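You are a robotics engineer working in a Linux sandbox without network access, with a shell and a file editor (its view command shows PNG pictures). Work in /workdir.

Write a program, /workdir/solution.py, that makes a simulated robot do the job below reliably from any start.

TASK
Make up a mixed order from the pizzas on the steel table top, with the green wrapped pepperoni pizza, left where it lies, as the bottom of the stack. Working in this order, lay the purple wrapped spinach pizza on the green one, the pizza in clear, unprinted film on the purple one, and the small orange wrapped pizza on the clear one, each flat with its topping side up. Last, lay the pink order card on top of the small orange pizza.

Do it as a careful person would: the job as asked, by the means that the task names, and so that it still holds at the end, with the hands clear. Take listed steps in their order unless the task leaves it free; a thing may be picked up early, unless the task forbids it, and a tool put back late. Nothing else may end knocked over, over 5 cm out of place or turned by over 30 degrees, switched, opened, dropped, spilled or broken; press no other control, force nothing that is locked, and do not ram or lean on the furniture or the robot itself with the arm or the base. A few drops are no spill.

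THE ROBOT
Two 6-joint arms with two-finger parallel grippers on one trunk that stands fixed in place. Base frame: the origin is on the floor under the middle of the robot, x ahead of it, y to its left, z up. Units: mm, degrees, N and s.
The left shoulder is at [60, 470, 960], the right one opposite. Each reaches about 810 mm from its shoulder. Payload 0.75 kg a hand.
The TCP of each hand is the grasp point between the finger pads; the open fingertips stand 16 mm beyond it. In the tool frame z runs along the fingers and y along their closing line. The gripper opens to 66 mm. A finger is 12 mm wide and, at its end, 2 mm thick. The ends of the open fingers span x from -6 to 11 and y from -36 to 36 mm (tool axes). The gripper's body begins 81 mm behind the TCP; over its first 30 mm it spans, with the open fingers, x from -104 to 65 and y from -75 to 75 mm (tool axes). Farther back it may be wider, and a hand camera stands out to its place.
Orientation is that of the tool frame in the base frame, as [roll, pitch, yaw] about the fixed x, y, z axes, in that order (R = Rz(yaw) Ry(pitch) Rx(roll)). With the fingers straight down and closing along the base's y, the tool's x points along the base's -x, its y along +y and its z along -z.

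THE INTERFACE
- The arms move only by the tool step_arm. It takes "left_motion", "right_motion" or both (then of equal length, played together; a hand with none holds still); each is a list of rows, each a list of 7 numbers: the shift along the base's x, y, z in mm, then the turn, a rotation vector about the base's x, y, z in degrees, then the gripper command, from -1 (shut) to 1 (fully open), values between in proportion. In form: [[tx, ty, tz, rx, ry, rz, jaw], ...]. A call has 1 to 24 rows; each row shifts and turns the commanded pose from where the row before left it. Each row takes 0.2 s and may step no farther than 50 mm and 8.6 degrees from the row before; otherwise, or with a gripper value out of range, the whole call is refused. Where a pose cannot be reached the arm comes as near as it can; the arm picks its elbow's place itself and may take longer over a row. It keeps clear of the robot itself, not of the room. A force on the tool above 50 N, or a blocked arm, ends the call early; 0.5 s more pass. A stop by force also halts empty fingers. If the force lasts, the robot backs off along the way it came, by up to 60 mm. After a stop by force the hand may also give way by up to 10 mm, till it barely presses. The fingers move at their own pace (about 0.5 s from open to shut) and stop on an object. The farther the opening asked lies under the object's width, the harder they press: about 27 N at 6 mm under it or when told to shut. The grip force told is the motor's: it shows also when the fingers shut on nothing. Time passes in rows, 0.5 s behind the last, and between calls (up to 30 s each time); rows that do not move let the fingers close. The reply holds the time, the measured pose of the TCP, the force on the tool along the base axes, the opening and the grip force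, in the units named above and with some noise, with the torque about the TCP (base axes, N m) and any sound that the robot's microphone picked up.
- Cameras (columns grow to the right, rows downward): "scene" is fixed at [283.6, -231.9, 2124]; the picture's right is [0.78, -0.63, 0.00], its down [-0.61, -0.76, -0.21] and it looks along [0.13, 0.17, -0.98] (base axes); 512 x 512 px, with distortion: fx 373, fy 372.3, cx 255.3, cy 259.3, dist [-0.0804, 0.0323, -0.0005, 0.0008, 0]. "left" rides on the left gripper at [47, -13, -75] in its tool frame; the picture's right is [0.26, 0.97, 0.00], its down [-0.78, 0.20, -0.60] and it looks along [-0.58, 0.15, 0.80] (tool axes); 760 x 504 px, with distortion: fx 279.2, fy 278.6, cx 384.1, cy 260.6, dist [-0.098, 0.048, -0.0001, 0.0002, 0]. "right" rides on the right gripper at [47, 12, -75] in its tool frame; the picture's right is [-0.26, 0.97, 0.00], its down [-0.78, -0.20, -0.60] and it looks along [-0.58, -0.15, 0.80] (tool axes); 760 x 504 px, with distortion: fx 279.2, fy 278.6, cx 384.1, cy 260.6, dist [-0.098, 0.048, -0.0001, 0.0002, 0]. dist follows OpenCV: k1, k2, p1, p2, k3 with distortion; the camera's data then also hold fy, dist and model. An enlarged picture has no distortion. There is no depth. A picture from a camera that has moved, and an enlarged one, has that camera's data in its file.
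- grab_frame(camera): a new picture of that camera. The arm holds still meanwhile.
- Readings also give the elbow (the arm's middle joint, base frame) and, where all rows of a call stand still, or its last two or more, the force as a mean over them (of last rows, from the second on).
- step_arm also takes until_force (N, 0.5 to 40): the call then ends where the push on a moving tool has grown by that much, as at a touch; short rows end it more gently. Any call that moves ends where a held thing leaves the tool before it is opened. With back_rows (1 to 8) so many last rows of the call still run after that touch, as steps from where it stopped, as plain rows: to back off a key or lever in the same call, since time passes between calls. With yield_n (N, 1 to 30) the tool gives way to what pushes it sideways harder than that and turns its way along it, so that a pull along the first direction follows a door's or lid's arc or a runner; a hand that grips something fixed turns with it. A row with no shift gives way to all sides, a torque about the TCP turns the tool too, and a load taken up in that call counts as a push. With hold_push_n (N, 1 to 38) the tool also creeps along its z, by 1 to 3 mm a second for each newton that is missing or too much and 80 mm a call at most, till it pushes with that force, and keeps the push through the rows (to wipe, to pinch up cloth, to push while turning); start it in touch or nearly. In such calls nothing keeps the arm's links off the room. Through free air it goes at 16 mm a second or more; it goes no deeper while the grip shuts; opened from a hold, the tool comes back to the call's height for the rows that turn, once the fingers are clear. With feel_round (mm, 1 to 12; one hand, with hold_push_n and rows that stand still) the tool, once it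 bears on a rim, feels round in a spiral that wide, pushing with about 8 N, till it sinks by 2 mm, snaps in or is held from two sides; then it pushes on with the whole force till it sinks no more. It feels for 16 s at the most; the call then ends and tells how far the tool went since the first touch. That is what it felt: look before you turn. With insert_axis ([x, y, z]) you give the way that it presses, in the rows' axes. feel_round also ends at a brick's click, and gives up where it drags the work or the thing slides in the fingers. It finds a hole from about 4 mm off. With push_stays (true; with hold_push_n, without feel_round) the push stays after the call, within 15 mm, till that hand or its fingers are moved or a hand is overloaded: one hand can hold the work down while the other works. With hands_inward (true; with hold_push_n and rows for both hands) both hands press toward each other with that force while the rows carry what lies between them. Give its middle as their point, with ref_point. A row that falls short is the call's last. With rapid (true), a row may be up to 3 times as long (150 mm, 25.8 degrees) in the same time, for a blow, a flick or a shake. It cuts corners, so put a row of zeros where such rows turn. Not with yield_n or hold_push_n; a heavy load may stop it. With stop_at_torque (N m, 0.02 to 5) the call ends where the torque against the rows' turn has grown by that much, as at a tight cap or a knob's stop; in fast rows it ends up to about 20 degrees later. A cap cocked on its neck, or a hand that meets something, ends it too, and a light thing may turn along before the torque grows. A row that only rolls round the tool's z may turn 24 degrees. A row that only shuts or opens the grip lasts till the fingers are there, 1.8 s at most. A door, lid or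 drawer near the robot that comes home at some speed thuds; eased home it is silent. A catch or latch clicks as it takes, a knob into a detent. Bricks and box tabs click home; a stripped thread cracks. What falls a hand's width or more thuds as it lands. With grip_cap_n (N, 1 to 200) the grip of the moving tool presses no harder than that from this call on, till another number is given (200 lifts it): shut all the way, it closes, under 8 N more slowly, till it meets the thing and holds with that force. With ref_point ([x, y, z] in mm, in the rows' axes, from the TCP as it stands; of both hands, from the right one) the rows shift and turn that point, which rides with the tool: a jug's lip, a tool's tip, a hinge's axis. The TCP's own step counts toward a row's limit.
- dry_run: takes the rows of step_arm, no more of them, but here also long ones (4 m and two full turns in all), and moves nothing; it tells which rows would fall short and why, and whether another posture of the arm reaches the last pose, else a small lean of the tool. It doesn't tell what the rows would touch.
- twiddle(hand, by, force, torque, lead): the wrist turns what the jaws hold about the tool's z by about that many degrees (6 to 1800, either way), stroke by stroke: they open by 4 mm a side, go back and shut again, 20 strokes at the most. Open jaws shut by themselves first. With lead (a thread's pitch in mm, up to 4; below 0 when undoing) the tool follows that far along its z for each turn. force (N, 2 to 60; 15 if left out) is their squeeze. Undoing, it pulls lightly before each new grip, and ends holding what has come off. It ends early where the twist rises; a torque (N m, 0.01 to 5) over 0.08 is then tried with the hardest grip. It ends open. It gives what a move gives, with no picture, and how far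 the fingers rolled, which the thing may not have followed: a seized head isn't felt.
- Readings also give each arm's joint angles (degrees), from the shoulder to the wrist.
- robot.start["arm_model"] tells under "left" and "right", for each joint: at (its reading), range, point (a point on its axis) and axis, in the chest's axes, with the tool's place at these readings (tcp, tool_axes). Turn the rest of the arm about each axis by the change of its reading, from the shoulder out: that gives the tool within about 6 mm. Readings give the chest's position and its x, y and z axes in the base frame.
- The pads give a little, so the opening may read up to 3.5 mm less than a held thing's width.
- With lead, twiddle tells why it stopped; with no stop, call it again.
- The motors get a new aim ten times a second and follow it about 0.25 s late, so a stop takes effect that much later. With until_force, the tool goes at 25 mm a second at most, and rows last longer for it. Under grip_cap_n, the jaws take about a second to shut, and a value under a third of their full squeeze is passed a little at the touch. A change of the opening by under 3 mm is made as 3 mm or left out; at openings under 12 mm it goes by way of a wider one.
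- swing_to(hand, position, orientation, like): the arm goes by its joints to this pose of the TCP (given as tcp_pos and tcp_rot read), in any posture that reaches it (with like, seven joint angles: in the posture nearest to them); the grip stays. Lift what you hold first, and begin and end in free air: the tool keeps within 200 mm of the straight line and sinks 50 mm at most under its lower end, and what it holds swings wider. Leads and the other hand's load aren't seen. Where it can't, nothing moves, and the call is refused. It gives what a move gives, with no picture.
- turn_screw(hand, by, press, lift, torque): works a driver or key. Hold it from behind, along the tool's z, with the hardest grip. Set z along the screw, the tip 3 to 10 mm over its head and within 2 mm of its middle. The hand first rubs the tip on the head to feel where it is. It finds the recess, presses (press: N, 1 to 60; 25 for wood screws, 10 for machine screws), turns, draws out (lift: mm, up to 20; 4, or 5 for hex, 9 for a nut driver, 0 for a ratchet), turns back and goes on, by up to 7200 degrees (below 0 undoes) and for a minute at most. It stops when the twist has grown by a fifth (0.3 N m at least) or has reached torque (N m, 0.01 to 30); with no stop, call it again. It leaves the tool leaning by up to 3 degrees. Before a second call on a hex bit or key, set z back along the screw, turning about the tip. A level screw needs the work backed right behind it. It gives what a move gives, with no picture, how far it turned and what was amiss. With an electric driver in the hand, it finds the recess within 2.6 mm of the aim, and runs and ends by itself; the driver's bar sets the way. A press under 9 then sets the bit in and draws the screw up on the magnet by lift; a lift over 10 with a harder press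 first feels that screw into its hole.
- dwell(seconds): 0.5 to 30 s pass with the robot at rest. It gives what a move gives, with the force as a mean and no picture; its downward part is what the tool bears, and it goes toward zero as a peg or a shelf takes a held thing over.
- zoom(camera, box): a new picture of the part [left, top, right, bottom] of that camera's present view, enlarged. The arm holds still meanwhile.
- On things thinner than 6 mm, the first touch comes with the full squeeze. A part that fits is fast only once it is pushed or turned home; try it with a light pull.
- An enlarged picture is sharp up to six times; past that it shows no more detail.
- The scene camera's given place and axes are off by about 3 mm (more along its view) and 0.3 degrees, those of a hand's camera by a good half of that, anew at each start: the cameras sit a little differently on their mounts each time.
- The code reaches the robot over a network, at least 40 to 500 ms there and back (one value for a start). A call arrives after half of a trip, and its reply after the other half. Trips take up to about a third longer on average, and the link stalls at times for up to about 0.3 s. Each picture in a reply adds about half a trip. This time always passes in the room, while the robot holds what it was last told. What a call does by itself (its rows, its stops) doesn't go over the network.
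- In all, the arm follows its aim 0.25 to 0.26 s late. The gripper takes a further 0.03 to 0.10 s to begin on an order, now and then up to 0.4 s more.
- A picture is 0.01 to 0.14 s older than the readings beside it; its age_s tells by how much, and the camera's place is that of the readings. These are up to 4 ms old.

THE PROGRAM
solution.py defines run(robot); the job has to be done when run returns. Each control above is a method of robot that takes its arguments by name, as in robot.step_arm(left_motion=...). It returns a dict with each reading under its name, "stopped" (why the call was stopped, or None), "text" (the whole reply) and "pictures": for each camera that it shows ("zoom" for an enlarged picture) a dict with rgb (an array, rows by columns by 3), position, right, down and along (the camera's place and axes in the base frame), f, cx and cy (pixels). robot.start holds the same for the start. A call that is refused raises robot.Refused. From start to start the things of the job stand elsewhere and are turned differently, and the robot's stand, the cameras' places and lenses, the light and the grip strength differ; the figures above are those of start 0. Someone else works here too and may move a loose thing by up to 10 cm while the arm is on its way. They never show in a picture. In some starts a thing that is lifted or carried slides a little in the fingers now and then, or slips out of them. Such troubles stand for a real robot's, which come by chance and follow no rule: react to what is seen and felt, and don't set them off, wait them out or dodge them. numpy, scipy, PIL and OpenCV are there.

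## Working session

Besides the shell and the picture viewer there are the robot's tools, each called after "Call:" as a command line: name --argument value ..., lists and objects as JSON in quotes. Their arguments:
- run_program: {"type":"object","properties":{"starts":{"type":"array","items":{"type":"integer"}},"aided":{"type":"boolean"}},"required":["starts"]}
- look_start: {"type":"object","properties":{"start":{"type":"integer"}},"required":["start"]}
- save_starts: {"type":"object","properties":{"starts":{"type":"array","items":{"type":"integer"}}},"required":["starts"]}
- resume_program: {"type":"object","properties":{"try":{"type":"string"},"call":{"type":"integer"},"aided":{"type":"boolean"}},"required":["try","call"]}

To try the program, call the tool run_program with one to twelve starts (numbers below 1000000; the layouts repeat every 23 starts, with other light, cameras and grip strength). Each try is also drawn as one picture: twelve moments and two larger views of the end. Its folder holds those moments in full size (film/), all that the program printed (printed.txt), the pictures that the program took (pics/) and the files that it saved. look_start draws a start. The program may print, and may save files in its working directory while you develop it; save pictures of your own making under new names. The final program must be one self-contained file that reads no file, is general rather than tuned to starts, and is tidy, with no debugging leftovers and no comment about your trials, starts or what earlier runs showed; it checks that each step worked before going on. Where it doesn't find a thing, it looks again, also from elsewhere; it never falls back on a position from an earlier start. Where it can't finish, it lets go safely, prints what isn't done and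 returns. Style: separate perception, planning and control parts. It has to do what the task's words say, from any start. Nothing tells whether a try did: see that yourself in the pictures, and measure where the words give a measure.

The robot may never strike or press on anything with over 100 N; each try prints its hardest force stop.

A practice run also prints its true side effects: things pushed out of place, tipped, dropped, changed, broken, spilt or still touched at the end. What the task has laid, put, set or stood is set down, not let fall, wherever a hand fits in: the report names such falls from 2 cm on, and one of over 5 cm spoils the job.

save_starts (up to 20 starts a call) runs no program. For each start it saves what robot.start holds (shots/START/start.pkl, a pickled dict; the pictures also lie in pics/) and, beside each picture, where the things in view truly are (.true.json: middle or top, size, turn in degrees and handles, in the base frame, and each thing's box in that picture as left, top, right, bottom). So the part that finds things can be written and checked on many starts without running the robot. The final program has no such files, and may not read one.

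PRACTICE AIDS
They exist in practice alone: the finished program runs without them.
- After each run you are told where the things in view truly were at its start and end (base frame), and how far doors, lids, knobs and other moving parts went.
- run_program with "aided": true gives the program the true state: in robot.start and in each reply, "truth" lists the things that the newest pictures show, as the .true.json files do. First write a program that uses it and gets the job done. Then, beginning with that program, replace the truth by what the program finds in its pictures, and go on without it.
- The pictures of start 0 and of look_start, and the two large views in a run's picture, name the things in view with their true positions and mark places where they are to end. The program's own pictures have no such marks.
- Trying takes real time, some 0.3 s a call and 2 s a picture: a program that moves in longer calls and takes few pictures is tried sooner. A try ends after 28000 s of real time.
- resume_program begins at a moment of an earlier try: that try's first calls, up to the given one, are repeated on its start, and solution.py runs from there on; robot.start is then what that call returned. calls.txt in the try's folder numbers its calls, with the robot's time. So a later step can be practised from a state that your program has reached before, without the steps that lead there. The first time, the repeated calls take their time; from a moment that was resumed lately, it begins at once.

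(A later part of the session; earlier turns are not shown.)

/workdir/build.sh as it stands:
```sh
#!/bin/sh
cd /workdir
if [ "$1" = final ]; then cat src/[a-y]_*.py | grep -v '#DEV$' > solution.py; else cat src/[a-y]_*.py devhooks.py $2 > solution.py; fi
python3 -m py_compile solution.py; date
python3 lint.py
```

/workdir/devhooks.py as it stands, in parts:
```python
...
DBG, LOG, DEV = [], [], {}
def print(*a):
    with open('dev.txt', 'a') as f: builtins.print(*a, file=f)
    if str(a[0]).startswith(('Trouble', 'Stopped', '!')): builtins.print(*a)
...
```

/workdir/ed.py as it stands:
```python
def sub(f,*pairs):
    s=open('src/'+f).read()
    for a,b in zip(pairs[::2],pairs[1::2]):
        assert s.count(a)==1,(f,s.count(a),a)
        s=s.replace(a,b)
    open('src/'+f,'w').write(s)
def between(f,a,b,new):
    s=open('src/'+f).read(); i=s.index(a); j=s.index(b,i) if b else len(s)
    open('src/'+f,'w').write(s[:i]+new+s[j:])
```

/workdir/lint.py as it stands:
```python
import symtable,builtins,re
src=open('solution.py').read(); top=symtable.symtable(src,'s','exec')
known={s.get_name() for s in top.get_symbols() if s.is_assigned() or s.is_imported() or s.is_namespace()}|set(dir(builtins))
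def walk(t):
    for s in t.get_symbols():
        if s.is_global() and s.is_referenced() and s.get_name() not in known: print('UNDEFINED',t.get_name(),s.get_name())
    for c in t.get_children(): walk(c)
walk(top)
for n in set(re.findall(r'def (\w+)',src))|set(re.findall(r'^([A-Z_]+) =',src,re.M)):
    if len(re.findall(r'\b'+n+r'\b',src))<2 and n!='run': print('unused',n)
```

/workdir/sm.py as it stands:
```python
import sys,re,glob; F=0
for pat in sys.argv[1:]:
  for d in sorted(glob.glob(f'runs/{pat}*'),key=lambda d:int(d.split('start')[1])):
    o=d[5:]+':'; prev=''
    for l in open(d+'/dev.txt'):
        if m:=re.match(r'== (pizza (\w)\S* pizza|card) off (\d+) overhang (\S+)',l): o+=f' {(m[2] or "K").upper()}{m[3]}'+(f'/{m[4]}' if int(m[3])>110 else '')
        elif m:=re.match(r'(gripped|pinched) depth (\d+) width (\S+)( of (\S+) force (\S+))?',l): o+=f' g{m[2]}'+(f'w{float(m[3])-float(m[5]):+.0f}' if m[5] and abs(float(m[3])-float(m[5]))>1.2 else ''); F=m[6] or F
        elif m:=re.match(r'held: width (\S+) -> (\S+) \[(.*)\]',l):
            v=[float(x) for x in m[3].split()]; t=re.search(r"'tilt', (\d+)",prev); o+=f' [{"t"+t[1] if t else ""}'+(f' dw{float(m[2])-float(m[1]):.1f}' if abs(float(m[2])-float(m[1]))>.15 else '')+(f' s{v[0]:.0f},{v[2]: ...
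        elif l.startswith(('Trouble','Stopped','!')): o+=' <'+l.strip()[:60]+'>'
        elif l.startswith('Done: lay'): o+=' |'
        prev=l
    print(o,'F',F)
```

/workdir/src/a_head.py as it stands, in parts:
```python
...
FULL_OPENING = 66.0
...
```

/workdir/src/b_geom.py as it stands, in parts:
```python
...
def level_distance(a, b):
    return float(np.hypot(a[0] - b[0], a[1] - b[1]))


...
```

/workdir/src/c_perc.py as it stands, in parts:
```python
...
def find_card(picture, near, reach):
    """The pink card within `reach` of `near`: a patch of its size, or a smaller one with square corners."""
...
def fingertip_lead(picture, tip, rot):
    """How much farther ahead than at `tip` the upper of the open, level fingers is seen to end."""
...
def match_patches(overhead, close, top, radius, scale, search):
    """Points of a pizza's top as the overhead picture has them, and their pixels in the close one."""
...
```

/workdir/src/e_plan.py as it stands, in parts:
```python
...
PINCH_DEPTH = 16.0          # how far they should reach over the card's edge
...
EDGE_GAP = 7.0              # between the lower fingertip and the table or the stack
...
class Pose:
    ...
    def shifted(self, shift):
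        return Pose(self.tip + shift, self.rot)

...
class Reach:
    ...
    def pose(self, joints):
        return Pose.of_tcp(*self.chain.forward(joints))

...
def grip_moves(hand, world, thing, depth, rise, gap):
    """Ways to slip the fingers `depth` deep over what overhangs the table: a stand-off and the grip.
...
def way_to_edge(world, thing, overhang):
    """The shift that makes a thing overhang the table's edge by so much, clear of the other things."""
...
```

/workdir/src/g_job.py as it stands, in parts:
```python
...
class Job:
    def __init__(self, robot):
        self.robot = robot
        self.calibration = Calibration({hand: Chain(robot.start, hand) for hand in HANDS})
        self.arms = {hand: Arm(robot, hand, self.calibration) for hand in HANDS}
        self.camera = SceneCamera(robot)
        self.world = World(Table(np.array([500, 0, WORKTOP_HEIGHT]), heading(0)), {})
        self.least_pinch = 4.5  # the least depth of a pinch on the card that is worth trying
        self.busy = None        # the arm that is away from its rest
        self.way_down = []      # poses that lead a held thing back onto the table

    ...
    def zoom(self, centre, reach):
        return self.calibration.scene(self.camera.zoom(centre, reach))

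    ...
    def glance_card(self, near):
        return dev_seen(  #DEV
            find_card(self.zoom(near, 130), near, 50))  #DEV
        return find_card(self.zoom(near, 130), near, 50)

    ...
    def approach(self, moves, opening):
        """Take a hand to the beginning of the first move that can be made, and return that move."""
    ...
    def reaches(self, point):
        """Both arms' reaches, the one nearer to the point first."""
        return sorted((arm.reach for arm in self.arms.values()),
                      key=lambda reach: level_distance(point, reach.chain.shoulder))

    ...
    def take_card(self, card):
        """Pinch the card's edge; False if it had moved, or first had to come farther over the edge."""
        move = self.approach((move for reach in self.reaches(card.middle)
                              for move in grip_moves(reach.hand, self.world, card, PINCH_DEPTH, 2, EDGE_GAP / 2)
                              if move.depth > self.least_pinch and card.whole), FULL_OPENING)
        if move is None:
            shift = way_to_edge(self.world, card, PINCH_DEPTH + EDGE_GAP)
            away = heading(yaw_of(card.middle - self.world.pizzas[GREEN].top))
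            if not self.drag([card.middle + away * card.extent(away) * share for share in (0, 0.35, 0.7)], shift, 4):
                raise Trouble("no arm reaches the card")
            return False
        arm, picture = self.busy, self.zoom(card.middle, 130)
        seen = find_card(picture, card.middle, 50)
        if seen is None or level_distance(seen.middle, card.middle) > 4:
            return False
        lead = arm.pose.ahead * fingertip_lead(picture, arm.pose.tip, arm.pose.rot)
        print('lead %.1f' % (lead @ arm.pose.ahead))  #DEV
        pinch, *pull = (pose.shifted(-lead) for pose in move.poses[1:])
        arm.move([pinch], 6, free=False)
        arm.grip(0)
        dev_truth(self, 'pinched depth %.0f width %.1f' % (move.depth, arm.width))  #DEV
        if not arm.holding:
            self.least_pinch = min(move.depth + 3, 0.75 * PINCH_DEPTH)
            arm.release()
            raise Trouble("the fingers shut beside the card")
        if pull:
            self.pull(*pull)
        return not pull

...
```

```bash
cd /workdir && for s in 13 19 23 32 35 37 39 47 48 52 77 85; do echo "== $s"; grep -n "^lead\|pinched" runs/028_start$s/dev.txt | cut -c1-200; done; sed -n 148,158p runs/028_start77/dev.txt | cut -c1-300; tail -42 runs/028_start77/calls.txt | head -5 | cut -c1-200; ls runs/028_start77 runs/028_start77/pics | tail -50
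```

```text
== 13
151:lead 2.0
153:pinched depth 6 width 0.0 [ 571.6 -623.5  895. ] [('order', [611.0, -620.0, 900.0], -88.0, 11)]
186:lead 1.5
188:pinched depth 16 width 1.2 [ 573.3 -623.5  895.5] [('order', [602.0, -620.0, 894.0], -87.0, 0)]
== 19
154:lead 1.5
156:pinched depth 5 width 0.6 [ 514.9 -629.3  909.8] [('order', [543.0, -630.0, 914.0], -90.0, 5)]
163:lead 0.6
165:pinched depth 16 width 1.3 [ 511.5 -628.5  909.3] [('order', [528.0, -629.0, 911.0], -90.0, 0)]
== 23
154:lead 1.6
156:pinched depth 7 width 0.9 [ 462.5 -553.9  901.2] [('order', [500.0, -556.0, 906.0], -93.0, 5)]
163:lead 1.7
165:pinched depth 16 width 1.2 [ 458.4 -552.6  898. ] [('order', [488.0, -555.0, 900.0], -93.0, 0)]
== 32
164:lead 3.2
166:pinched depth 6 width 0.3 [ 522.2 -513.   904.2] [('order', [560.0, -513.0, 908.0], -96.0, 9)]
198:lead 3.0
200:pinched depth 16 width 1.2 [ 523.2 -512.4  904.4] [('order', [549.0, -512.0, 903.0], -96.0, 0)]
== 35
164:lead 3.9
166:pinched depth 6 width 0.6 [ 516.7 -589.   898.6] [('order', [551.0, -586.0, 905.0], -90.0, 9)]
173:lead 2.6
175:pinched depth 16 width 1.4 [ 517.4 -585.7  899. ] [('order', [539.0, -584.0, 901.0], -90.0, 0)]
== 37
166:lead 2.2
168:pinched depth 7 width 0.8 [ 484.5 -586.8  903.4] [('order', [517.0, -591.0, 909.0], -95.0, 4)]
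175:lead 0.9
177:pinched depth 16 width 1.4 [ 483.  -587.2  904.4] [('order', [506.0, -590.0, 907.0], -95.0, 1)]
== 39
166:lead 0.9
168:pinched depth 6 width 0.8 [ 561.1 -490.9  913.4] [('order', [590.0, -496.0, 913.0], -91.0, 3)]
175:lead -0.0
177:pinched depth 16 width 1.4 [ 558.9 -492.5  911.4] [('order', [577.0, -497.0, 910.0], -91.0, 0)]
== 47
156:lead 2.8
158:pinched depth 12 width 1.3 [ 546.2 -627.6  895.7] [('order', [582.0, -615.0, 895.0], -88.0, 1)]
165:lead 2.6
167:pinched depth 16 width 1.3 [ 544.6 -625.5  896.2] [('order', [575.0, -613.0, 895.0], -88.0, 0)]
== 48
165:lead 3.9
167:pinched depth 6 width 1.1 [ 479.9 -562.4  895.2] [('order', [515.0, -562.0, 898.0], -94.0, 2)]
174:lead 3.6
176:pinched depth 16 width 1.3 [ 476.2 -561.   896. ] [('order', [502.0, -560.0, 897.0], -94.0, 0)]
== 52
155:lead 1.2
157:pinched depth 7 width 1.1 [ 474.2 -564.1  895.7] [('order', [502.0, -569.0, 899.0], -94.0, 3)]
164:lead 0.9
166:pinched depth 16 width 1.3 [ 469.1 -564.4  895.6] [('order', [490.0, -569.0, 898.0], -94.0, 0)]
== 77
152:lead 3.9
154:pinched depth 7 width 0.0 [ 536.1 -606.3  894. ] [('order', [494.0, -597.0, 914.0], -84.0, 24)]
== 85
166:lead 2.0
168:pinched depth 7 width 0.7 [ 559.3 -496.6  913.2] [('order', [590.0, -495.0, 914.0], -91.0, 5)]
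175:lead 2.0
177:pinched depth 16 width 1.3 [ 557.3 -496.2  912.6] [('order', [579.0, -496.0, 911.0], -91.0, 0)]
seen orange pizza [ 622.7 -144.2  961.6] R 125.6 (1.0,) ('err', [0.7, -2.2, -2.4], 125.5, 'tilt', 0)
seen card [ 571.4 -605.3  893.7]  (array([1., 1.]), 1.0) ('err', [-1.6, -3.3, -2.3], 63.5, 'tilt', 0)
== card off 464 overhang 11.0
  278 r T [ 493. -606.  896.] err [-1.1  0.5 -0.8] q [-32  30 138 -38 -80  99] w 65.9 
lead 3.9
  280 r F [ 536. -606.  896.] err [-0.2 -1.3 -0.6] q [-27  33 130 -33 -75 101] w 65.9 
pinched depth 7 width 0.0 [ 536.1 -606.3  894. ] [('order', [494.0, -597.0, 914.0], -84.0, 24)]
Trouble: the fingers shut beside the card
trouble [ 536.5 -606.6  894.5] [('wrapp', [624.0, -145.0, 927.0], 162.0, 0), ('wrapp', [625.0, -146.0, 905.0], -179.0, 0), ('clear', [621.0, -141.0, 946.0], 171.0, 0), ('small', [622.0, -142.0, 964.0], -160.0, 0), ('order', [495.0, -598.0, 948.0], -84.0, 24), ('piece', [685.0, -727.0, 905.0], None, 
orce: [-4.4, 2.5, 7.0]
right_mean force: [-5.68, 2.95, 7.03]
308 359.9 s swing_to
309 361.0 s step_arm
310 361.1 s grab_frame
311 363.2 s step_arm
312 365.7 s swing_to
326_zoom.json
326_zoom.png
327_zoom.json
327_zoom.png
328_zoom.json
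328_zoom.png
329_zoom.json
329_zoom.png
331_left.json
331_left.png
334_right.json
334_right.png
338_left.json
338_left.png
343_right.json
343_right.png
347_left.json
347_left.png
352_scene.json
352_scene.png
354_zoom.json
354_zoom.png
356_zoom.json
356_zoom.png
357_scene.json
357_scene.png
358_zoom.json
358_zoom.png
359_zoom.json
359_zoom.png
360_zoom.json
360_zoom.png
361_zoom.json
361_zoom.png
362_zoom.json
362_zoom.png
364_left.json
364_left.png
367_right.json
367_right.png
371_left.json
371_left.png
374_right.json
374_right.png
378_left.json
378_left.png
382_scene.json
382_scene.png
384_zoom.json
384_zoom.png
```

```bash
cd /workdir && for f in runs/*/dev.txt; do if grep -q "^dragged.*order" $f; then echo "== $f"; grep -A12 -B8 "^dragged.*order" $f | grep "^dragged\|^== \|^Trouble" | cut -c1-220; fi; done | head -120; sed -n 185,197p runs/028_start32/dev.txt | cut -c1-220
```

```text
== runs/012_start13/dev.txt
== card off 454 overhang 10.0
dragged [-9.  -0.4  0. ] [18.1, -2.9, 2.0] [ 605.9 -619.8  901.1] [('order', [603.0, -622.0, 894.0], -88.0, 0), ('piece', [724.0, -742.0, 903.0], None, None)]
== card off 457 overhang 17.9
== runs/012_start19/dev.txt
== card off 477 overhang 9.1
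dragged [-10.   -0.1   0. ] [18.6, -4.3, 5.7] [ 551.3 -627.6  909. ] [('order', [536.0, -631.0, 910.0], -90.0, 0), ('piece', [653.0, -756.0, 919.0], None, None)]
== card off 478 overhang 16.4
dragged [-3.3 -0.   0. ] [16.5, -3.9, 8.9] [ 552.2 -627.2  909.2] [('order', [536.0, -631.0, 910.0], -90.0, 0), ('piece', [653.0, -756.0, 919.0], None, None)]
== card off 479 overhang 16.4
dragged [-3.3 -0.   0. ] [18.0, -4.0, 2.3] [ 549.4 -628.3  909. ] [('order', [534.0, -631.0, 910.0], -90.0, 0), ('piece', [653.0, -756.0, 919.0], None, None)]
== card off 479 overhang 18.4
== runs/012_start54/dev.txt
== card off 459 overhang 10.0
dragged [-9.4 -0.1  0. ] [22.6, -5.3, 2.3] [ 574.2 -602.6  899.5] [('order', [569.0, -602.0, 896.0], -89.0, 0), ('piece', [685.0, -727.0, 905.0], None, None)]
== card off 459 overhang 14.3
dragged [-4.8 -0.1  0. ] [21.2, -5.2, 0.9] [ 575.1 -602.5  899.7] [('order', [568.0, -602.0, 896.0], -89.0, 0), ('piece', [685.0, -727.0, 905.0], None, None)]
== card off 459 overhang 15.3
dragged [-3.8 -0.1  0. ] [22.1, -4.4, -0.8] [ 573.9 -602.6  899.4] [('order', [567.0, -601.0, 896.0], -89.0, 0), ('piece', [685.0, -727.0, 905.0], None, None)]
== card off 459 overhang 16.3
== runs/013_start46/dev.txt
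== pizza orange pizza off 294 overhang -35
dragged [-95.2  -0.5   0. ] [15.4, 4.5, 18.4] [ 506.8 -384.7  921.9] [('small', [555.0, -414.0, 909.0], 162.0, 1), ('order', [456.0, -545.0, 898.0], -108.0, 1)]
== pizza orange pizza off 313 overhang 49
== runs/014_start13/dev.txt
== card off 268 overhang 10.6
dragged [-25.6  -1.    0. ] [18.8, 1.0, 7.8] [ 590.4 -434.8  900.1] [('order', [595.0, -433.0, 894.0], -103.0, 180)]
== card off 273 overhang 32.5
== runs/014_start39/dev.txt
== card off 272 overhang -2.3
dragged [-43.    0.7  -0. ] [18.3, 4.3, 9.1] [ 590.3 -305.4  917.8] [('order', [591.0, -305.0, 910.0], -115.0, 180)]
== card off 278 overhang 34.7
== runs/014_start76/dev.txt
== card off 326 overhang 2.0
dragged [-28.6   0.6  -0. ] [21.3, 1.0, 5.9] [ 611.  -404.8  897.5] [('order', [615.0, -402.0, 892.0], -100.0, 180)]
== card off 329 overhang 26.3
== runs/015_start62/dev.txt
== card off 217 overhang -13.0
dragged [-39.4   0.7  -0. ] [17.4, 4.2, 9.8] [ 585.1 -269.9  914.6] [('order', [586.0, -245.0, 910.0], -87.0, 180)]
== card off 220 overhang 23.7
== runs/015_start69/dev.txt
== card off 89 overhang -24.9
dragged [14.  49.5  0. ] [-13.4, -12.5, 8.5] [ 572.5 -123.9  984.3] [('wrapp', [578.0, -101.0, 929.0], 167.0, 0), ('wrapp', [580.0, -104.0, 907.0], 177.0, 0), ('clear', [577.0, -96.0, 948.0], 166.0, 0), ('small', [596.0,
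== pizza orange pizza off 51 overhang 24
== card off 89 overhang -22.2
dragged [11.1 49.8  0. ] [-13.2, -13.4, 8.0] [ 571.2 -126.   984.6] [('wrapp', [578.0, -100.0, 929.0], 167.0, 0), ('wrapp', [580.0, -104.0, 907.0], 177.0, 0), ('clear', [577.0, -96.0, 948.0], 166.0, 0), ('small', [591.0,
== pizza orange pizza off 48 overhang 29
dragged [11.8 48.3  0. ] [-13.0, -12.8, 7.6] [ 574.7 -126.   984.4] [('wrapp', [578.0, -100.0, 929.0], 167.0, 0), ('wrapp', [580.0, -104.0, 907.0], 177.0, 0), ('clear', [577.0, -96.0, 948.0], 166.0, 0), ('small', [587.0,
== pizza orange pizza off 23 overhang 31
== pizza orange pizza off 23 overhang 31
== pizza orange pizza off 23 overhang 31
== runs/018_start62/dev.txt
== card off 236 overhang -5.9
dragged [-28.2   0.5  -0. ] [18.4, 5.7, 9.0] [ 587.5 -268.1  912.2] [('order', [585.0, -266.0, 910.0], -90.0, 0)]
== card off 239 overhang 21.2
== runs/028_start13/dev.txt
== card off 460 overhang 7.8
dragged [-15.3  -0.6   0. ] [20.5, -4.3, 3.0] [ 595.7 -621.8  897.8] [('order', [600.0, -620.0, 894.0], -87.0, 0)]
== card off 460 overhang 20.2
== runs/028_start32/dev.txt
== card off 454 overhang 8.5
dragged [-14.5   1.5  -0. ] [15.8, -0.9, 3.3] [ 547.2 -514.3  908.5] [('order', [549.0, -511.0, 903.0], -96.0, 0)]
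== card off 455 overhang 20.2
== card off 454 overhang 8.5
  306 r s [ 556. -516. 1100.] err [-0.3 -0.9 -6.2] q [-4 21 54 -4 92  0] w 14.1 
  309 r T [ 559. -516.  929.] err [ 0.5  1.  -0.9] q [-4 20 86 -3 58  0] w 14.1 
  310 r F [ 559. -516.  904.] err [ 2.5 -0.9  3.5] q [-4 22 88 -4 54  0] w 14.1 
  313 r F [ 544. -514.  904.] err [3.  0.  4.3] q [-4 19 93 -4 52  0] w 14.1 
dragged [-14.5   1.5  -0. ] [15.8, -0.9, 3.3] [ 547.2 -514.3  908.5] [('order', [549.0, -511.0, 903.0], -96.0, 0)]
  315 r F [ 544. -514.  964.] err [ 1.  -0.7 -4.2] q [-4 16 86 -4 62  0] w 14.1 
  317 r F [ 545. -515. 1101.] err [ 0.4  0.7 -6. ] q [-3 16 60 -4 88  0] w 14.1 
  320 r s [ 379. -532. 1101.] err [ 3.  -0.2 -7.1] q [-10 -42 157  -5 -23  91] w 14.1 
seen orange pizza [659.6 -73.4 965.4] R 116.3 (0.99,) ('err', [-0.4, -1.4, -0.6], 116.5, 'tilt', 0)
seen card [ 547.  -513.8  902.6]  (array([1., 1.]), 1.0) ('err', [-2.0, -2.8, -0.4], 63.5, 'tilt', 0)
== card off 455 overhang 20.2
  324 r T [ 469. -506.  905.] err [-0.2 -0.6 -0.4] q [ -2  26 152  -1 -88  89] w 66.0 
```

```bash
cd /workdir && grep -h "^pinched" runs/0{1,2}*/dev.txt | awk '{print $3, $5}' | sort -n | uniq -c | awk '{printf "d%s w%s x%s; ", $2,$3,$1}'; echo; grep -n "def fingertip_lead" -A32 src/c_perc.py; grep -n "USUAL_LEAD" src/*.py
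```

```text
d5 w0.3 x1; d5 w0.6 x1; d6 w0.0 x1; d6 w0.3 x1; d6 w0.6 x1; d6 w0.8 x1; d6 w1.1 x2; d6 w3.2 x1; d7 w0.0 x1; d7 w0.7 x1; d7 w0.8 x1; d7 w0.9 x1; d7 w1.0 x1; d7 w1.1 x3; d7 w1.2 x2; d7 w1.3 x4; d7 w1.4 x1; d7 w14.2 x1; d7 w2.9 x1; d7 w3.2 x1; d7 w3.8 x1; d7 w6.6 x1; d8 w1.1 x1; d10 w1.2 x1; d11 w1.5 x1; d12 w1.3 x1; d12 w2.0 x1; d13 w2.0 x1; d13 w3.3 x1; d15 w1.2 x1; d15 w1.4 x1; d15 w1.7 x2; d16 w1.0 x3; d16 w1.1 x4; d16 w1.2 x13; d16 w1.3 x36; d16 w1.4 x23; d16 w1.5 x3; d16 w1.6 x1; d16 w16.8 x1; d16 w2.0 x2; d16 w3.1 x1; d16 w4.0 x1; 
290:def fingertip_lead(picture, tip, rot):
291-    """How much farther ahead than at `tip` the upper of the open, level fingers is seen to end."""
292-    ahead, across = np.mgrid[-3.5:7.1:0.25, -12:16:0.5]
293-    points = tip + UP * (FULL_OPENING / 2 + 1) + ahead[..., None] * rot[:, 2] + across[..., None] * rot[:, 0]
294-    slope = 4 * ndimage.gaussian_filter1d(picture.sample(points)[0].mean(axis=2), 2, axis=0, order=1)
295-    strength, place = peak(np.abs(ndimage.uniform_filter1d(slope, 19, axis=1))[6:-6, 14:-14])
296-    return ahead[6, 0] + place[0] / 4 if place is not None and strength > 8 else USUAL_LEAD
297-
298-
299-def match_patches(overhead, close, top, radius, scale, search):
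300-    """Points of a pizza's top as the overhead picture has them, and their pixels in the close one."""
301-    half, search = 12, int(search / scale)
302-    reach = radius + (half + search + 1) * scale
303-    known, seen = TopView(overhead, top, reach, scale), TopView(close, top, reach, scale)
304-    known_detail, seen_detail = detail(known, 1.2), detail(seen, 1.2)
305-    usable = (known.distance_from(top) < 0.86 * radius) & known.valid & seen.valid
306-    stride, pairs = int(radius / 8 / scale), []
307-    for row, col in np.argwhere(usable[::stride, ::stride]) * stride:
308-        wide = half + search
309-        likeness, place = peak(cv2.matchTemplate(
310-            seen_detail[row - wide:row + wide + 1, col - wide:col + wide + 1],
311-            known_detail[row - half:row + half + 1, col - half:col + half + 1], cv2.TM_CCOEFF_NORMED))
312-        if place is not None and likeness > 0.4:
313-            pairs.append([(row, col), place + (row - search, col - search)])
314-    pairs = np.reshape(pairs, (-1, 2, 2))
315-    return known.point(pairs[:, 0]), close.project(seen.point(pairs[:, 1]))
316-
317-
318-def match_top(overhead, close, top, radius):
319-    """Match a pizza's top between two pictures, though the close one's camera is only roughly known.
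320-
321-    Returns the points as the overhead picture has them and their pixels in the close picture,
322-    or None.
src/c_perc.py:23:USUAL_LEAD = 2.0            # how far the fingertips may stand beyond their reckoned place
src/c_perc.py:296:    return ahead[6, 0] + place[0] / 4 if place is not None and strength > 8 else USUAL_LEAD
```

```bash
cd /workdir && cp -r src src_028 && python3 - <<'E'
from ed import *
between('c_perc.py', 'def fingertip_lead(', 'def match_patches(', '')
import re
s=open('src/c_perc.py').read()
s=re.sub(r'USUAL_LEAD = .*\n','',s); open('src/c_perc.py','w').write(s)
sub('g_job.py','''        self.least_pinch = 4.5  # the least depth of a pinch on the card that is worth trying
''','''        self.card_drags = 0     # how often the card has been dragged toward the table's edge
''')
sub('g_job.py','''        move = self.approach((move for reach in self.reaches(card.middle)
                              for move in grip_moves(reach.hand, self.world, card, PINCH_DEPTH, 2, EDGE_GAP / 2)
                              if move.depth > self.least_pinch and card.whole), FULL_OPENING)
        if move is None:
            shift = way_to_edge(self.world, card, PINCH_DEPTH + EDGE_GAP)
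''','''        least, gap = (10, EDGE_GAP) if self.card_drags < 2 else (5, 3)      # a shallow pinch is the last resort
        move = self.approach((move for reach in self.reaches(card.middle)
                              for move in grip_moves(reach.hand, self.world, card, PINCH_DEPTH, 2, gap)
                              if move.depth > least and card.whole), FULL_OPENING)
        if move is None:
            self.card_drags += 1
            shift = way_to_edge(self.world, card, PINCH_DEPTH + EDGE_GAP + 4)
''')
sub('g_job.py','''        arm, picture = self.busy, self.zoom(card.middle, 130)
        seen = find_card(picture, card.middle, 50)
        if seen is None or level_distance(seen.middle, card.middle) > 4:
            return False
        lead = arm.pose.ahead * fingertip_lead(picture, arm.pose.tip, arm.pose.rot)
        print('lead %.1f' % (lead @ arm.pose.ahead))  #DEV
        pinch, *pull = (pose.shifted(-lead) for pose in move.poses[1:])
''','''        arm, (_, pinch, *pull) = self.busy, move.poses
        seen = self.glance_card(card.middle)
        if seen is None or level_distance(seen.middle, card.middle) > 4:
            return False
''')
sub('g_job.py','''            self.least_pinch = min(move.depth + 3, 0.75 * PINCH_DEPTH)
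''','')
E
cat ed.py; grep -n "def match_patches" -B6 -A2 src/c_perc.py; sed -n 10,26p src/c_perc.py; ./build.sh
```

```text
def sub(f,*pairs):
    s=open('src/'+f).read()
    for a,b in zip(pairs[::2],pairs[1::2]):
        assert s.count(a)==1,(f,s.count(a),a)
        s=s.replace(a,b)
    open('src/'+f,'w').write(s)
def between(f,a,b,new):
    s=open('src/'+f).read(); i=s.index(a); j=s.index(b,i) if b else len(s)
    open('src/'+f,'w').write(s[:i]+new+s[j:])
283-        return float(score[row, col]), None
284-    lines = np.array([score[row - 1:row + 2, col], score[row, col - 1:col + 2]], float)
285-    bend = np.minimum(lines[:, 0] - 2 * lines[:, 1] + lines[:, 2], -1e-9)
286-    return float(score[row, col]), np.array([row, col]) + (lines[:, 0] - lines[:, 2]) / (2 * bend)
287-
288-
289:def match_patches(overhead, close, top, radius, scale, search):
290-    """Points of a pizza's top as the overhead picture has them, and their pixels in the close one."""
291-    half, search = 12, int(search / scale)
    hue: float = None   # of the label's ring against the label's ground; None without a label


GREEN = Kind("green pizza", (122, 162), 0.147, 0.756, -165)
PURPLE = Kind("purple pizza", (122, 162), 0.147, 0.756, -90)
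CLEAR = Kind("clear-wrapped pizza", (119, 158), 0.115, 0.946)
ORANGE = Kind("orange pizza", (104, 140), 0.170, 0.746, 55)
STACK_ORDER = (GREEN, PURPLE, CLEAR, ORANGE)
CARD_SIZE = np.array([127.0, 76.0])
CARD_THICKNESS = 2.0
# The open fingers' outline as the right hand's camera sees it, in the tool's frame.
FINGER_OUTLINE = np.array([[[18.5, -42.3, -24.5], [8.5, -32.9, 15.6], [-1.8, -33.0, 15.7], [-17.2, -33.2, -55.6]],
                           [[-11.8, 33.6, -64.8], [-1.8, 32.6, 15.9], [9.0, 32.5, 15.1], [21.7, 45.3, -34.8]]])
SPOKES = np.array([heading(angle) for angle in range(0, 360, 2)])


@dataclass
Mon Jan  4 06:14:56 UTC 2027
```

Call:
run_program --starts '[13,19,23,32,35,37,39,47,48,52,77,85]' --aided true

```text
start 13: the program ran to its end; ended at 361 s after 280 calls; force stops 0; side effects: none; picture: runs/029_start13/film.png
truly, at the start (base frame, mm): wrapped pizza middle [632.0, 116.0, 903.0], turned -178.0 degrees; wrapped pizza middle [646.0, -167.0, 903.0], turned -178.0 degrees; clear-wrapped pizza middle [575.0, 439.0, 901.0], turned -178.0 degrees; small wrapped pizza middle [643.0, -456.0, 904.0], turned -178.0 degrees; order card middle [610.0, -620.0, 895.0], turned -88.0 degrees
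truly, at the end (base frame, mm): wrapped pizza middle [642.0, -166.0, 923.0], turned 157.0 degrees; wrapped pizza middle [646.0, -167.0, 903.0], turned -178.0 degrees; clear-wrapped pizza middle [638.0, -164.0, 940.0], turned 162.0 degrees; small wrapped pizza middle [636.0, -163.0, 958.0], turned -158.0 degrees; order card middle [615.0, -164.0, 969.0], turned -85.0 degrees; piece of crust middle [724.0, -742.0, 903.0]

start 19: the program ran to its end; ended at 335 s after 287 calls; force stops 0; side effects: none; picture: runs/029_start19/film.png
truly, at the start (base frame, mm): wrapped pizza middle [622.0, 141.0, 920.0], turned -89.0 degrees; wrapped pizza middle [620.0, -161.0, 920.0], turned 90.0 degrees; clear-wrapped pizza middle [532.0, 486.0, 917.0], turned -16.0 degrees; small wrapped pizza middle [594.0, -475.0, 921.0], turned -180.0 degrees; order card middle [542.0, -630.0, 911.0], turned -90.0 degrees
truly, at the end (base frame, mm): wrapped pizza middle [620.0, -160.0, 942.0], turned -107.0 degrees; wrapped pizza middle [620.0, -161.0, 920.0], turned 90.0 degrees; clear-wrapped pizza middle [621.0, -161.0, 961.0], turned -19.0 degrees; small wrapped pizza middle [623.0, -162.0, 981.0], turned -158.0 degrees; order card middle [625.0, -159.0, 993.0], turned -87.0 degrees; piece of crust middle [653.0, -756.0, 919.0]; scrap tub middle [654.0, -789.0, 949.0], turned -90.0 degrees

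start 23: the program ran to its end; ended at 318 s after 285 calls; force stops 0; side effects: none; picture: runs/029_start23/film.png
truly, at the start (base frame, mm): wrapped pizza middle [595.0, 200.0, 907.0], turned 177.0 degrees; wrapped pizza middle [580.0, -104.0, 907.0], turned 177.0 degrees; clear-wrapped pizza middle [559.0, 502.0, 905.0], turned 177.0 degrees; small wrapped pizza middle [560.0, -404.0, 909.0], turned 177.0 degrees; order card middle [500.0, -556.0, 898.0], turned -93.0 degrees
truly, at the end (base frame, mm): wrapped pizza middle [582.0, -105.0, 929.0], turned 157.0 degrees; wrapped pizza middle [580.0, -104.0, 907.0], turned 177.0 degrees; clear-wrapped pizza middle [579.0, -102.0, 948.0], turned 167.0 degrees; small wrapped pizza middle [576.0, -102.0, 967.0], turned -155.0 degrees; order card middle [581.0, -98.0, 979.0], turned -78.0 degrees; piece of crust middle [604.0, -687.0, 907.0]; scrap tub middle [602.0, -721.0, 937.0], turned -93.0 degrees; piece of crust middle [601.0, -754.0, 906.0]

start 32: the program ran to its end; ended at 339 s after 303 calls; force stops 0; side effects: none; picture: runs/029_start32/film.png
truly, at the start (base frame, mm): wrapped pizza middle [685.0, 213.0, 912.0], turned 174.0 degrees; wrapped pizza middle [659.0, -69.0, 912.0], turned 174.0 degrees; clear-wrapped pizza middle [724.0, 520.0, 909.0], turned 170.0 degrees; small wrapped pizza middle [615.0, -355.0, 913.0], turned 174.0 degrees; order card middle [559.0, -513.0, 903.0], turned -96.0 degrees
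truly, at the end (base frame, mm): wrapped pizza middle [660.0, -68.0, 931.0], turned 153.0 degrees; wrapped pizza middle [661.0, -70.0, 912.0], turned 174.0 degrees; clear-wrapped pizza middle [658.0, -68.0, 949.0], turned 149.0 degrees; small wrapped pizza middle [659.0, -68.0, 966.0], turned -167.0 degrees; order card middle [663.0, -66.0, 977.0], turned -81.0 degrees; scrap tub middle [653.0, -683.0, 942.0], turned -96.0 degrees; piece of crust middle [655.0, -649.0, 912.0]; piece of crust middle [649.0, -716.0, 911.0]

start 35: the program ran to its end; ended at 427 s after 301 calls; force stops 0; side effects: none; picture: runs/029_start35/film.png
truly, at the start (base frame, mm): wrapped pizza middle [602.0, 173.0, 909.0], turned -86.0 degrees; wrapped pizza middle [598.0, -125.0, 909.0], turned -180.0 degrees; clear-wrapped pizza middle [609.0, 480.0, 907.0], turned -98.0 degrees; small wrapped pizza middle [590.0, -422.0, 910.0], turned -180.0 degrees; order card middle [550.0, -585.0, 901.0], turned -90.0 degrees
truly, at the end (base frame, mm): wrapped pizza middle [597.0, -123.0, 929.0], turned -96.0 degrees; wrapped pizza middle [604.0, -126.0, 909.0], turned -179.0 degrees; clear-wrapped pizza middle [592.0, -121.0, 946.0], turned -113.0 degrees; small wrapped pizza middle [592.0, -124.0, 963.0], turned -159.0 degrees; order card middle [597.0, -123.0, 974.0], turned -81.0 degrees; piece of crust middle [660.0, -711.0, 909.0]; scrap tub middle [661.0, -745.0, 939.0], turned -90.0 degrees; piece of crust middle [661.0, -778.0, 909.0]

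start 37: the program ran to its end; ended at 376 s after 306 calls; force stops 0; side effects: none; picture: runs/029_start37/film.png
truly, at the start (base frame, mm): wrapped pizza middle [651.0, 182.0, 915.0], turned -100.0 degrees; wrapped pizza middle [613.0, -146.0, 915.0], turned 175.0 degrees; clear-wrapped pizza middle [689.0, 462.0, 913.0], turned -167.0 degrees; small wrapped pizza middle [572.0, -432.0, 916.0], turned 175.0 degrees; order card middle [517.0, -591.0, 907.0], turned -95.0 degrees
truly, at the end (base frame, mm): wrapped pizza middle [613.0, -146.0, 935.0], turned -121.0 degrees; wrapped pizza middle [613.0, -146.0, 915.0], turned 175.0 degrees; clear-wrapped pizza middle [612.0, -145.0, 952.0], turned 174.0 degrees; small wrapped pizza middle [612.0, -147.0, 969.0], turned -167.0 degrees; order card middle [618.0, -143.0, 980.0], turned -84.0 degrees; piece of crust middle [615.0, -726.0, 915.0]; scrap tub middle [612.0, -760.0, 945.0], turned -95.0 degrees; piece of crust middle [610.0, -793.0, 915.0]

start 39: the program ran to its end; ended at 425 s after 304 calls; force stops 0; side effects: none; picture: runs/029_start39/film.png
truly, at the start (base frame, mm): wrapped pizza middle [657.0, 239.0, 919.0], turned 179.0 degrees; wrapped pizza middle [649.0, -36.0, 919.0], turned 179.0 degrees; clear-wrapped pizza middle [665.0, 575.0, 916.0], turned 93.0 degrees; small wrapped pizza middle [633.0, -334.0, 920.0], turned 179.0 degrees; order card middle [590.0, -495.0, 911.0], turned -91.0 degrees
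truly, at the end (base frame, mm): wrapped pizza middle [650.0, -33.0, 938.0], turned 161.0 degrees; wrapped pizza middle [649.0, -36.0, 919.0], turned 179.0 degrees; clear-wrapped pizza middle [648.0, -29.0, 955.0], turned 75.0 degrees; small wrapped pizza middle [647.0, -30.0, 972.0], turned -161.0 degrees; order card middle [625.0, -33.0, 983.0], turned -77.0 degrees; piece of crust middle [697.0, -624.0, 919.0]; scrap tub middle [697.0, -657.0, 949.0], turned -91.0 degrees; piece of crust middle [697.0, -690.0, 918.0]

start 47: the program ran to its end; ended at 335 s after 287 calls; force stops 0; side effects: none; picture: runs/029_start47/film.png
truly, at the start (base frame, mm): wrapped pizza middle [636.0, 156.0, 904.0], turned -178.0 degrees; wrapped pizza middle [635.0, -154.0, 904.0], turned -178.0 degrees; clear-wrapped pizza middle [553.0, 537.0, 902.0], turned -54.0 degrees; small wrapped pizza middle [633.0, -449.0, 906.0], turned -178.0 degrees; order card middle [581.0, -615.0, 895.0], turned -88.0 degrees
truly, at the end (base frame, mm): wrapped pizza middle [632.0, -153.0, 927.0], turned 161.0 degrees; wrapped pizza middle [635.0, -154.0, 904.0], turned -178.0 degrees; clear-wrapped pizza middle [628.0, -150.0, 946.0], turned -41.0 degrees; small wrapped pizza middle [627.0, -151.0, 966.0], turned -158.0 degrees; order card middle [633.0, -147.0, 978.0], turned -86.0 degrees; piece of crust middle [701.0, -728.0, 903.0]; scrap tub middle [702.0, -762.0, 933.0], turned -88.0 degrees

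start 48: the program ran to its end; ended at 347 s after 318 calls; force stops 0; side effects: none; picture: runs/029_start48/film.png
truly, at the start (base frame, mm): wrapped pizza middle [625.0, 167.0, 905.0], turned 176.0 degrees; wrapped pizza middle [600.0, -107.0, 905.0], turned 176.0 degrees; clear-wrapped pizza middle [657.0, 479.0, 903.0], turned 78.0 degrees; small wrapped pizza middle [568.0, -403.0, 906.0], turned 176.0 degrees; order card middle [515.0, -561.0, 897.0], turned -94.0 degrees
truly, at the end (base frame, mm): wrapped pizza middle [599.0, -107.0, 925.0], turned 155.0 degrees; wrapped pizza middle [600.0, -107.0, 905.0], turned 176.0 degrees; clear-wrapped pizza middle [597.0, -107.0, 942.0], turned 58.0 degrees; small wrapped pizza middle [599.0, -107.0, 959.0], turned -166.0 degrees; order card middle [598.0, -101.0, 970.0], turned -81.0 degrees; piece of crust middle [614.0, -696.0, 905.0]; scrap tub middle [612.0, -730.0, 935.0], turned -94.0 degrees; piece of crust middle [610.0, -763.0, 905.0]

start 52: the program ran to its end; ended at 369 s after 286 calls; force stops 0; side effects: none; picture: runs/029_start52/film.png
truly, at the start (base frame, mm): wrapped pizza middle [615.0, 185.0, 904.0], turned 176.0 degrees; wrapped pizza middle [592.0, -119.0, 904.0], turned 176.0 degrees; clear-wrapped pizza middle [585.0, 488.0, 902.0], turned 176.0 degrees; small wrapped pizza middle [566.0, -418.0, 905.0], turned 176.0 degrees; order card middle [503.0, -569.0, 895.0], turned -94.0 degrees
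truly, at the end (base frame, mm): wrapped pizza middle [592.0, -117.0, 925.0], turned 154.0 degrees; wrapped pizza middle [592.0, -119.0, 904.0], turned 176.0 degrees; clear-wrapped pizza middle [589.0, -116.0, 944.0], turned 158.0 degrees; small wrapped pizza middle [590.0, -116.0, 963.0], turned -163.0 degrees; order card middle [598.0, -113.0, 975.0], turned -81.0 degrees; piece of crust middle [603.0, -703.0, 904.0]; scrap tub middle [601.0, -736.0, 934.0], turned -94.0 degrees; piece of crust middle [599.0, -770.0, 903.0]

start 77: the program ran to its end; ended at 329 s after 281 calls; force stops 0; side effects: none; picture: runs/029_start77/film.png
truly, at the start (base frame, mm): wrapped pizza middle [621.0, 159.0, 905.0], turned -179.0 degrees; wrapped pizza middle [625.0, -146.0, 905.0], turned -179.0 degrees; clear-wrapped pizza middle [566.0, 458.0, 903.0], turned -179.0 degrees; small wrapped pizza middle [624.0, -446.0, 907.0], turned -179.0 degrees; order card middle [573.0, -602.0, 896.0], turned -89.0 degrees
truly, at the end (base frame, mm): wrapped pizza middle [625.0, -145.0, 927.0], turned 163.0 degrees; wrapped pizza middle [625.0, -146.0, 905.0], turned -179.0 degrees; clear-wrapped pizza middle [623.0, -145.0, 946.0], turned 152.0 degrees; small wrapped pizza middle [624.0, -148.0, 964.0], turned -162.0 degrees; order card middle [625.0, -146.0, 976.0], turned -85.0 degrees; piece of crust middle [685.0, -727.0, 905.0]; scrap tub middle [686.0, -760.0, 935.0], turned -89.0 degrees

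start 85: the program ran to its end; ended at 379 s after 304 calls; force stops 0; side effects: none; picture: runs/029_start85/film.png
truly, at the start (base frame, mm): wrapped pizza middle [657.0, 239.0, 919.0], turned 179.0 degrees; wrapped pizza middle [649.0, -36.0, 919.0], turned 179.0 degrees; clear-wrapped pizza middle [665.0, 575.0, 916.0], turned 93.0 degrees; small wrapped pizza middle [633.0, -333.0, 920.0], turned 179.0 degrees; order card middle [590.0, -495.0, 911.0], turned -91.0 degrees
truly, at the end (base frame, mm): wrapped pizza middle [649.0, -34.0, 938.0], turned 161.0 degrees; wrapped pizza middle [649.0, -36.0, 919.0], turned 179.0 degrees; clear-wrapped pizza middle [650.0, -32.0, 955.0], turned 75.0 degrees; small wrapped pizza middle [649.0, -34.0, 972.0], turned -164.0 degrees; order card middle [633.0, -36.0, 983.0], turned -78.0 degrees; piece of crust middle [697.0, -624.0, 919.0]; scrap tub middle [697.0, -657.0, 949.0], turned -91.0 degrees; piece of crust middle [697.0, -690.0, 918.0]
```

```bash
cd /workdir; python3 sm.py 029; grep -h "^pinched\|^dragged" runs/029*/dev.txt | cut -c1-170
```

```text
029_start13: P283/53 g46 P287/71 g61 [t2] [t2] P67 P4 | C608/94 g59 [t2] [t2] [t2] C70 C4 | O292/48 g41 O292/62 g52 [t2] [t2] O76 O1 | K458/9.9 K459/25.2 g16 K20 | F 32.5
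029_start19: P301/37 g30 P307/78 g68 [t3] [t2] P75 P0 | C652/121 g66 [t2] [t2] [t2] C78 C1 | O316/48 g41 O316/71 g58 [t2] [t2] O88 O3 | K477/9.6 K477/21.7 g14 K3 | F 32.8
029_start23: P305/59 g52 P307/75 g66 [t2] [t2] P72 P0 | C607/105 g65 [t1] [t1] [t1] C74 C3 | O302/46 g39 O306/68 g57 [t2] [t2] O86 O2 | K460/10.6 K462/20.6 g13 K6 | F 33.5
029_start32: P284/53 g46 P287/72 g61 [t2 dw-0.3] [t3 dw-0.3] P69 P2 | C591/42 g35 C590/69 g59 [t3] [t3] [t3] C73 C1 | O291/48 g41 O295/63 g53 [t2] [t2] O80 O1 | K458/9.4 K457/23.9 g16 K5 | F 33.0
029_start35: P299/49 g42 P301/71 g60 [t4 dw1.2 s3,2] [t3 dw1.5 s-10,3] P66 P3 | C604/37 g30 C605/69 g58 [t3 dw0.9] [t3 dw0.9 s-7,-1] [t3 dw1.2] C70 C4 | O302/46 g39 O303/63 g52 [t2] [t2 s-0,10] O64 O2 | K465/10.0 K466/24.8 g16 K5 | F 24.5
029_start37: P331/42 g35 P333/71 g60 [t2] [t2] [t2] P67 P1 | C614/27 g20 C613/69 g59 [t2] [t3] [t3] C69 C1 | O291/47 g40 O294/64 g52 [t1] [t1] O76 O2 | K455/10.3 K455/22.9 g16 K7 | F 20.3
029_start39: P274/51 g44 P276/70 g60 [t3] [t3] P66 P3 | C606/47 g40 C605/67 g58 [t2] [t2] [t3] C70 C4 | O304/45 g38 O306/63 g51 [t2] [t2] O77 O1 | K470/9.6 K472/25.0 g16 K22 | F 20.9
029_start47: P311/43 g36 P314/77 g68 [t3 dw0.8] [t4 dw1.0 s-3,7] P70 P5 | C694/106 g66 [t4 dw1.1] [t4 dw1.1 s-34,-7] [t2 dw1.1 s-3,0] C81 C5 | O300/49 g42 O301/69 g59 [t2 dw0.5] [t2 dw0.8] O83 O1 | K469/15.1 K470/23.3 g16 K7 | F 25.9
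029_start48: P275/51 g44 P280/71 g59 [t3 dw0.7] [t4 dw1.1] P66 P2 | C588/40 g33 C586/70 g58 [t3 dw0.8] [t3 dw0.8] [t3 dw1.2] C69 C2 | O298/46 g39 O302/62 g52 [t2] [t1] O76 O3 | K464/10.0 K465/19.2 g12 K465/27.7 g16 K5 | F 25.9
029_start52: P305/56 g49 P306/79 g65 [t3 dw0.9] [t3 dw1.1] P75 P3 | C604/102 g64 [t4 dw1.1] [t4 dw1.1 s-6,-0] [t2 dw1.1 s-4,-2] C78 C3 | O303/43 g36 O305/68 g56 [t1 dw0.2] [t1 dw0.5] O85 O1 | K461/10.4 K462/23.5 g16 K8 | F 29.5
029_start77: P305/57 g50 P307/76 g65 [t2] [t1] P74 P2 | C606/103 g64 [t2] [t2 dw0.7] [t0 dw0.6] C75 C2 | O302/44 g37 O306/69 g57 [t3] [t2] O83 O4 | K459/9.9 K461/23.4 g16 K2 | F 30.1
029_start85: P275/51 g44 P274/73 g60 [t2] [t2] P65 P2 | C608/46 g39 C608/70 g58 [t2] [t2] [t2] C70 C2 | O303/46 g39 O301/62 g52 [t2] [t3 s1,8] O70 O2 | K468/10.1 K472/24.7 g16 K16 | F 31.3
dragged [-17.2  -0.7   0. ] [19.6, -5.0, 3.1] [ 590.3 -621.5  900.3] [('order', [595.0, -620.0, 894.0], -87.0, 0)]
pinched depth 16 width 1.2 [ 569.2 -621.   896.9] [('order', [595.0, -620.0, 895.0], -87.0, 0)]
dragged [-17.7  -0.2   0. ] [17.8, -4.4, 3.2] [ 534.3 -629.2  913.7] [('order', [531.0, -628.0, 910.0], -89.0, 0)]
pinched depth 14 width 1.3 [ 515.1 -629.5  910.5] [('order', [531.0, -629.0, 910.0], -89.0, 0)]
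dragged [-16.5   0.8  -0. ] [13.8, -0.8, 10.7] [ 484.8 -553.1  898.6] [('order', [490.0, -556.0, 898.0], -93.0, 0)]
pinched depth 13 width 1.2 [ 462.4 -553.9  905. ] [('order', [491.0, -556.0, 908.0], -93.0, 2)]
dragged [-17.6   1.8  -0. ] [16.6, -1.0, 4.2] [ 543.6 -513.9  910.2] [('order', [545.0, -510.0, 903.0], -96.0, 0)]
pinched depth 16 width 1.2 [ 523.6 -509.6  905.3] [('order', [547.0, -510.0, 903.0], -96.0, 0)]
dragged [-17.4  -0.1   0. ] [16.0, -3.5, 3.0] [ 539.1 -585.   902. ] [('order', [536.0, -586.0, 901.0], -90.0, 0)]
pinched depth 16 width 1.4 [ 518.3 -586.   898. ] [('order', [537.0, -586.0, 901.0], -90.0, 0)]
dragged [-16.7   1.5  -0. ] [17.2, -3.3, 10.4] [ 509.8 -593.6  906.2] [('order', [507.0, -588.0, 907.0], -95.0, 0), ('piece', [615.0, -726.0, 915.0], None, None)]
pinched depth 16 width 1.4 [ 485.5 -590.1  904.6] [('order', [505.0, -588.0, 909.0], -95.0, 0)]
dragged [-17.6   0.3  -0. ] [18.7, -0.2, 3.1] [ 576.7 -494.2  918.6] [('order', [575.0, -495.0, 910.0], -91.0, 0)]
pinched depth 16 width 1.4 [ 555.8 -493.5  913.8] [('order', [575.0, -495.0, 910.0], -91.0, 0)]
dragged [-12.   -0.5   0. ] [16.9, -4.5, 5.4] [ 569.  -624.4  898.5] [('order', [574.0, -615.0, 895.0], -87.0, 0), ('piece', [701.0, -728.0, 903.0], None, None)]
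pinched depth 16 width 1.3 [ 546.7 -626.   896.9] [('order', [574.0, -615.0, 897.0], -87.0, 0)]
dragged [-17.    1.4  -0. ] [20.1, -3.5, 7.7] [ 503.7 -567.2  899. ] [('order', [506.0, -561.0, 897.0], -95.0, 0), ('piece', [614.0, -696.0, 905.0], None, None)]
pinched depth 12 width 1.3 [ 478.9 -564.4  906.2] [('order', [507.0, -560.0, 908.0], -95.0, 2)]
pinched depth 16 width 1.3 [ 473.2 -564.6  903.2] [('order', [498.0, -559.0, 905.0], -95.0, 1)]
dragged [-16.6   1.1  -0. ] [15.0, -1.6, 4.8] [ 493.6 -565.4  897.5] [('order', [490.0, -567.0, 895.0], -94.0, 0)]
pinched depth 16 width 1.3 [ 471.8 -562.8  896.5] [('order', [490.0, -567.0, 899.0], -94.0, 0)]
dragged [-17.4  -0.2   0. ] [19.8, -4.0, 4.5] [ 559.9 -606.7  900. ] [('order', [560.0, -602.0, 896.0], -89.0, 0)]
pinched depth 16 width 1.3 [ 538.5 -607.8  896.2] [('order', [560.0, -602.0, 896.0], -89.0, 0)]
dragged [-17.    0.3  -0. ] [17.1, -0.5, 2.4] [ 578.  -500.   915.1] [('order', [576.0, -498.0, 910.0], -91.0, 0)]
pinched depth 16 width 1.3 [ 557.8 -499.1  912.3] [('order', [576.0, -498.0, 911.0], -91.0, 1)]
```

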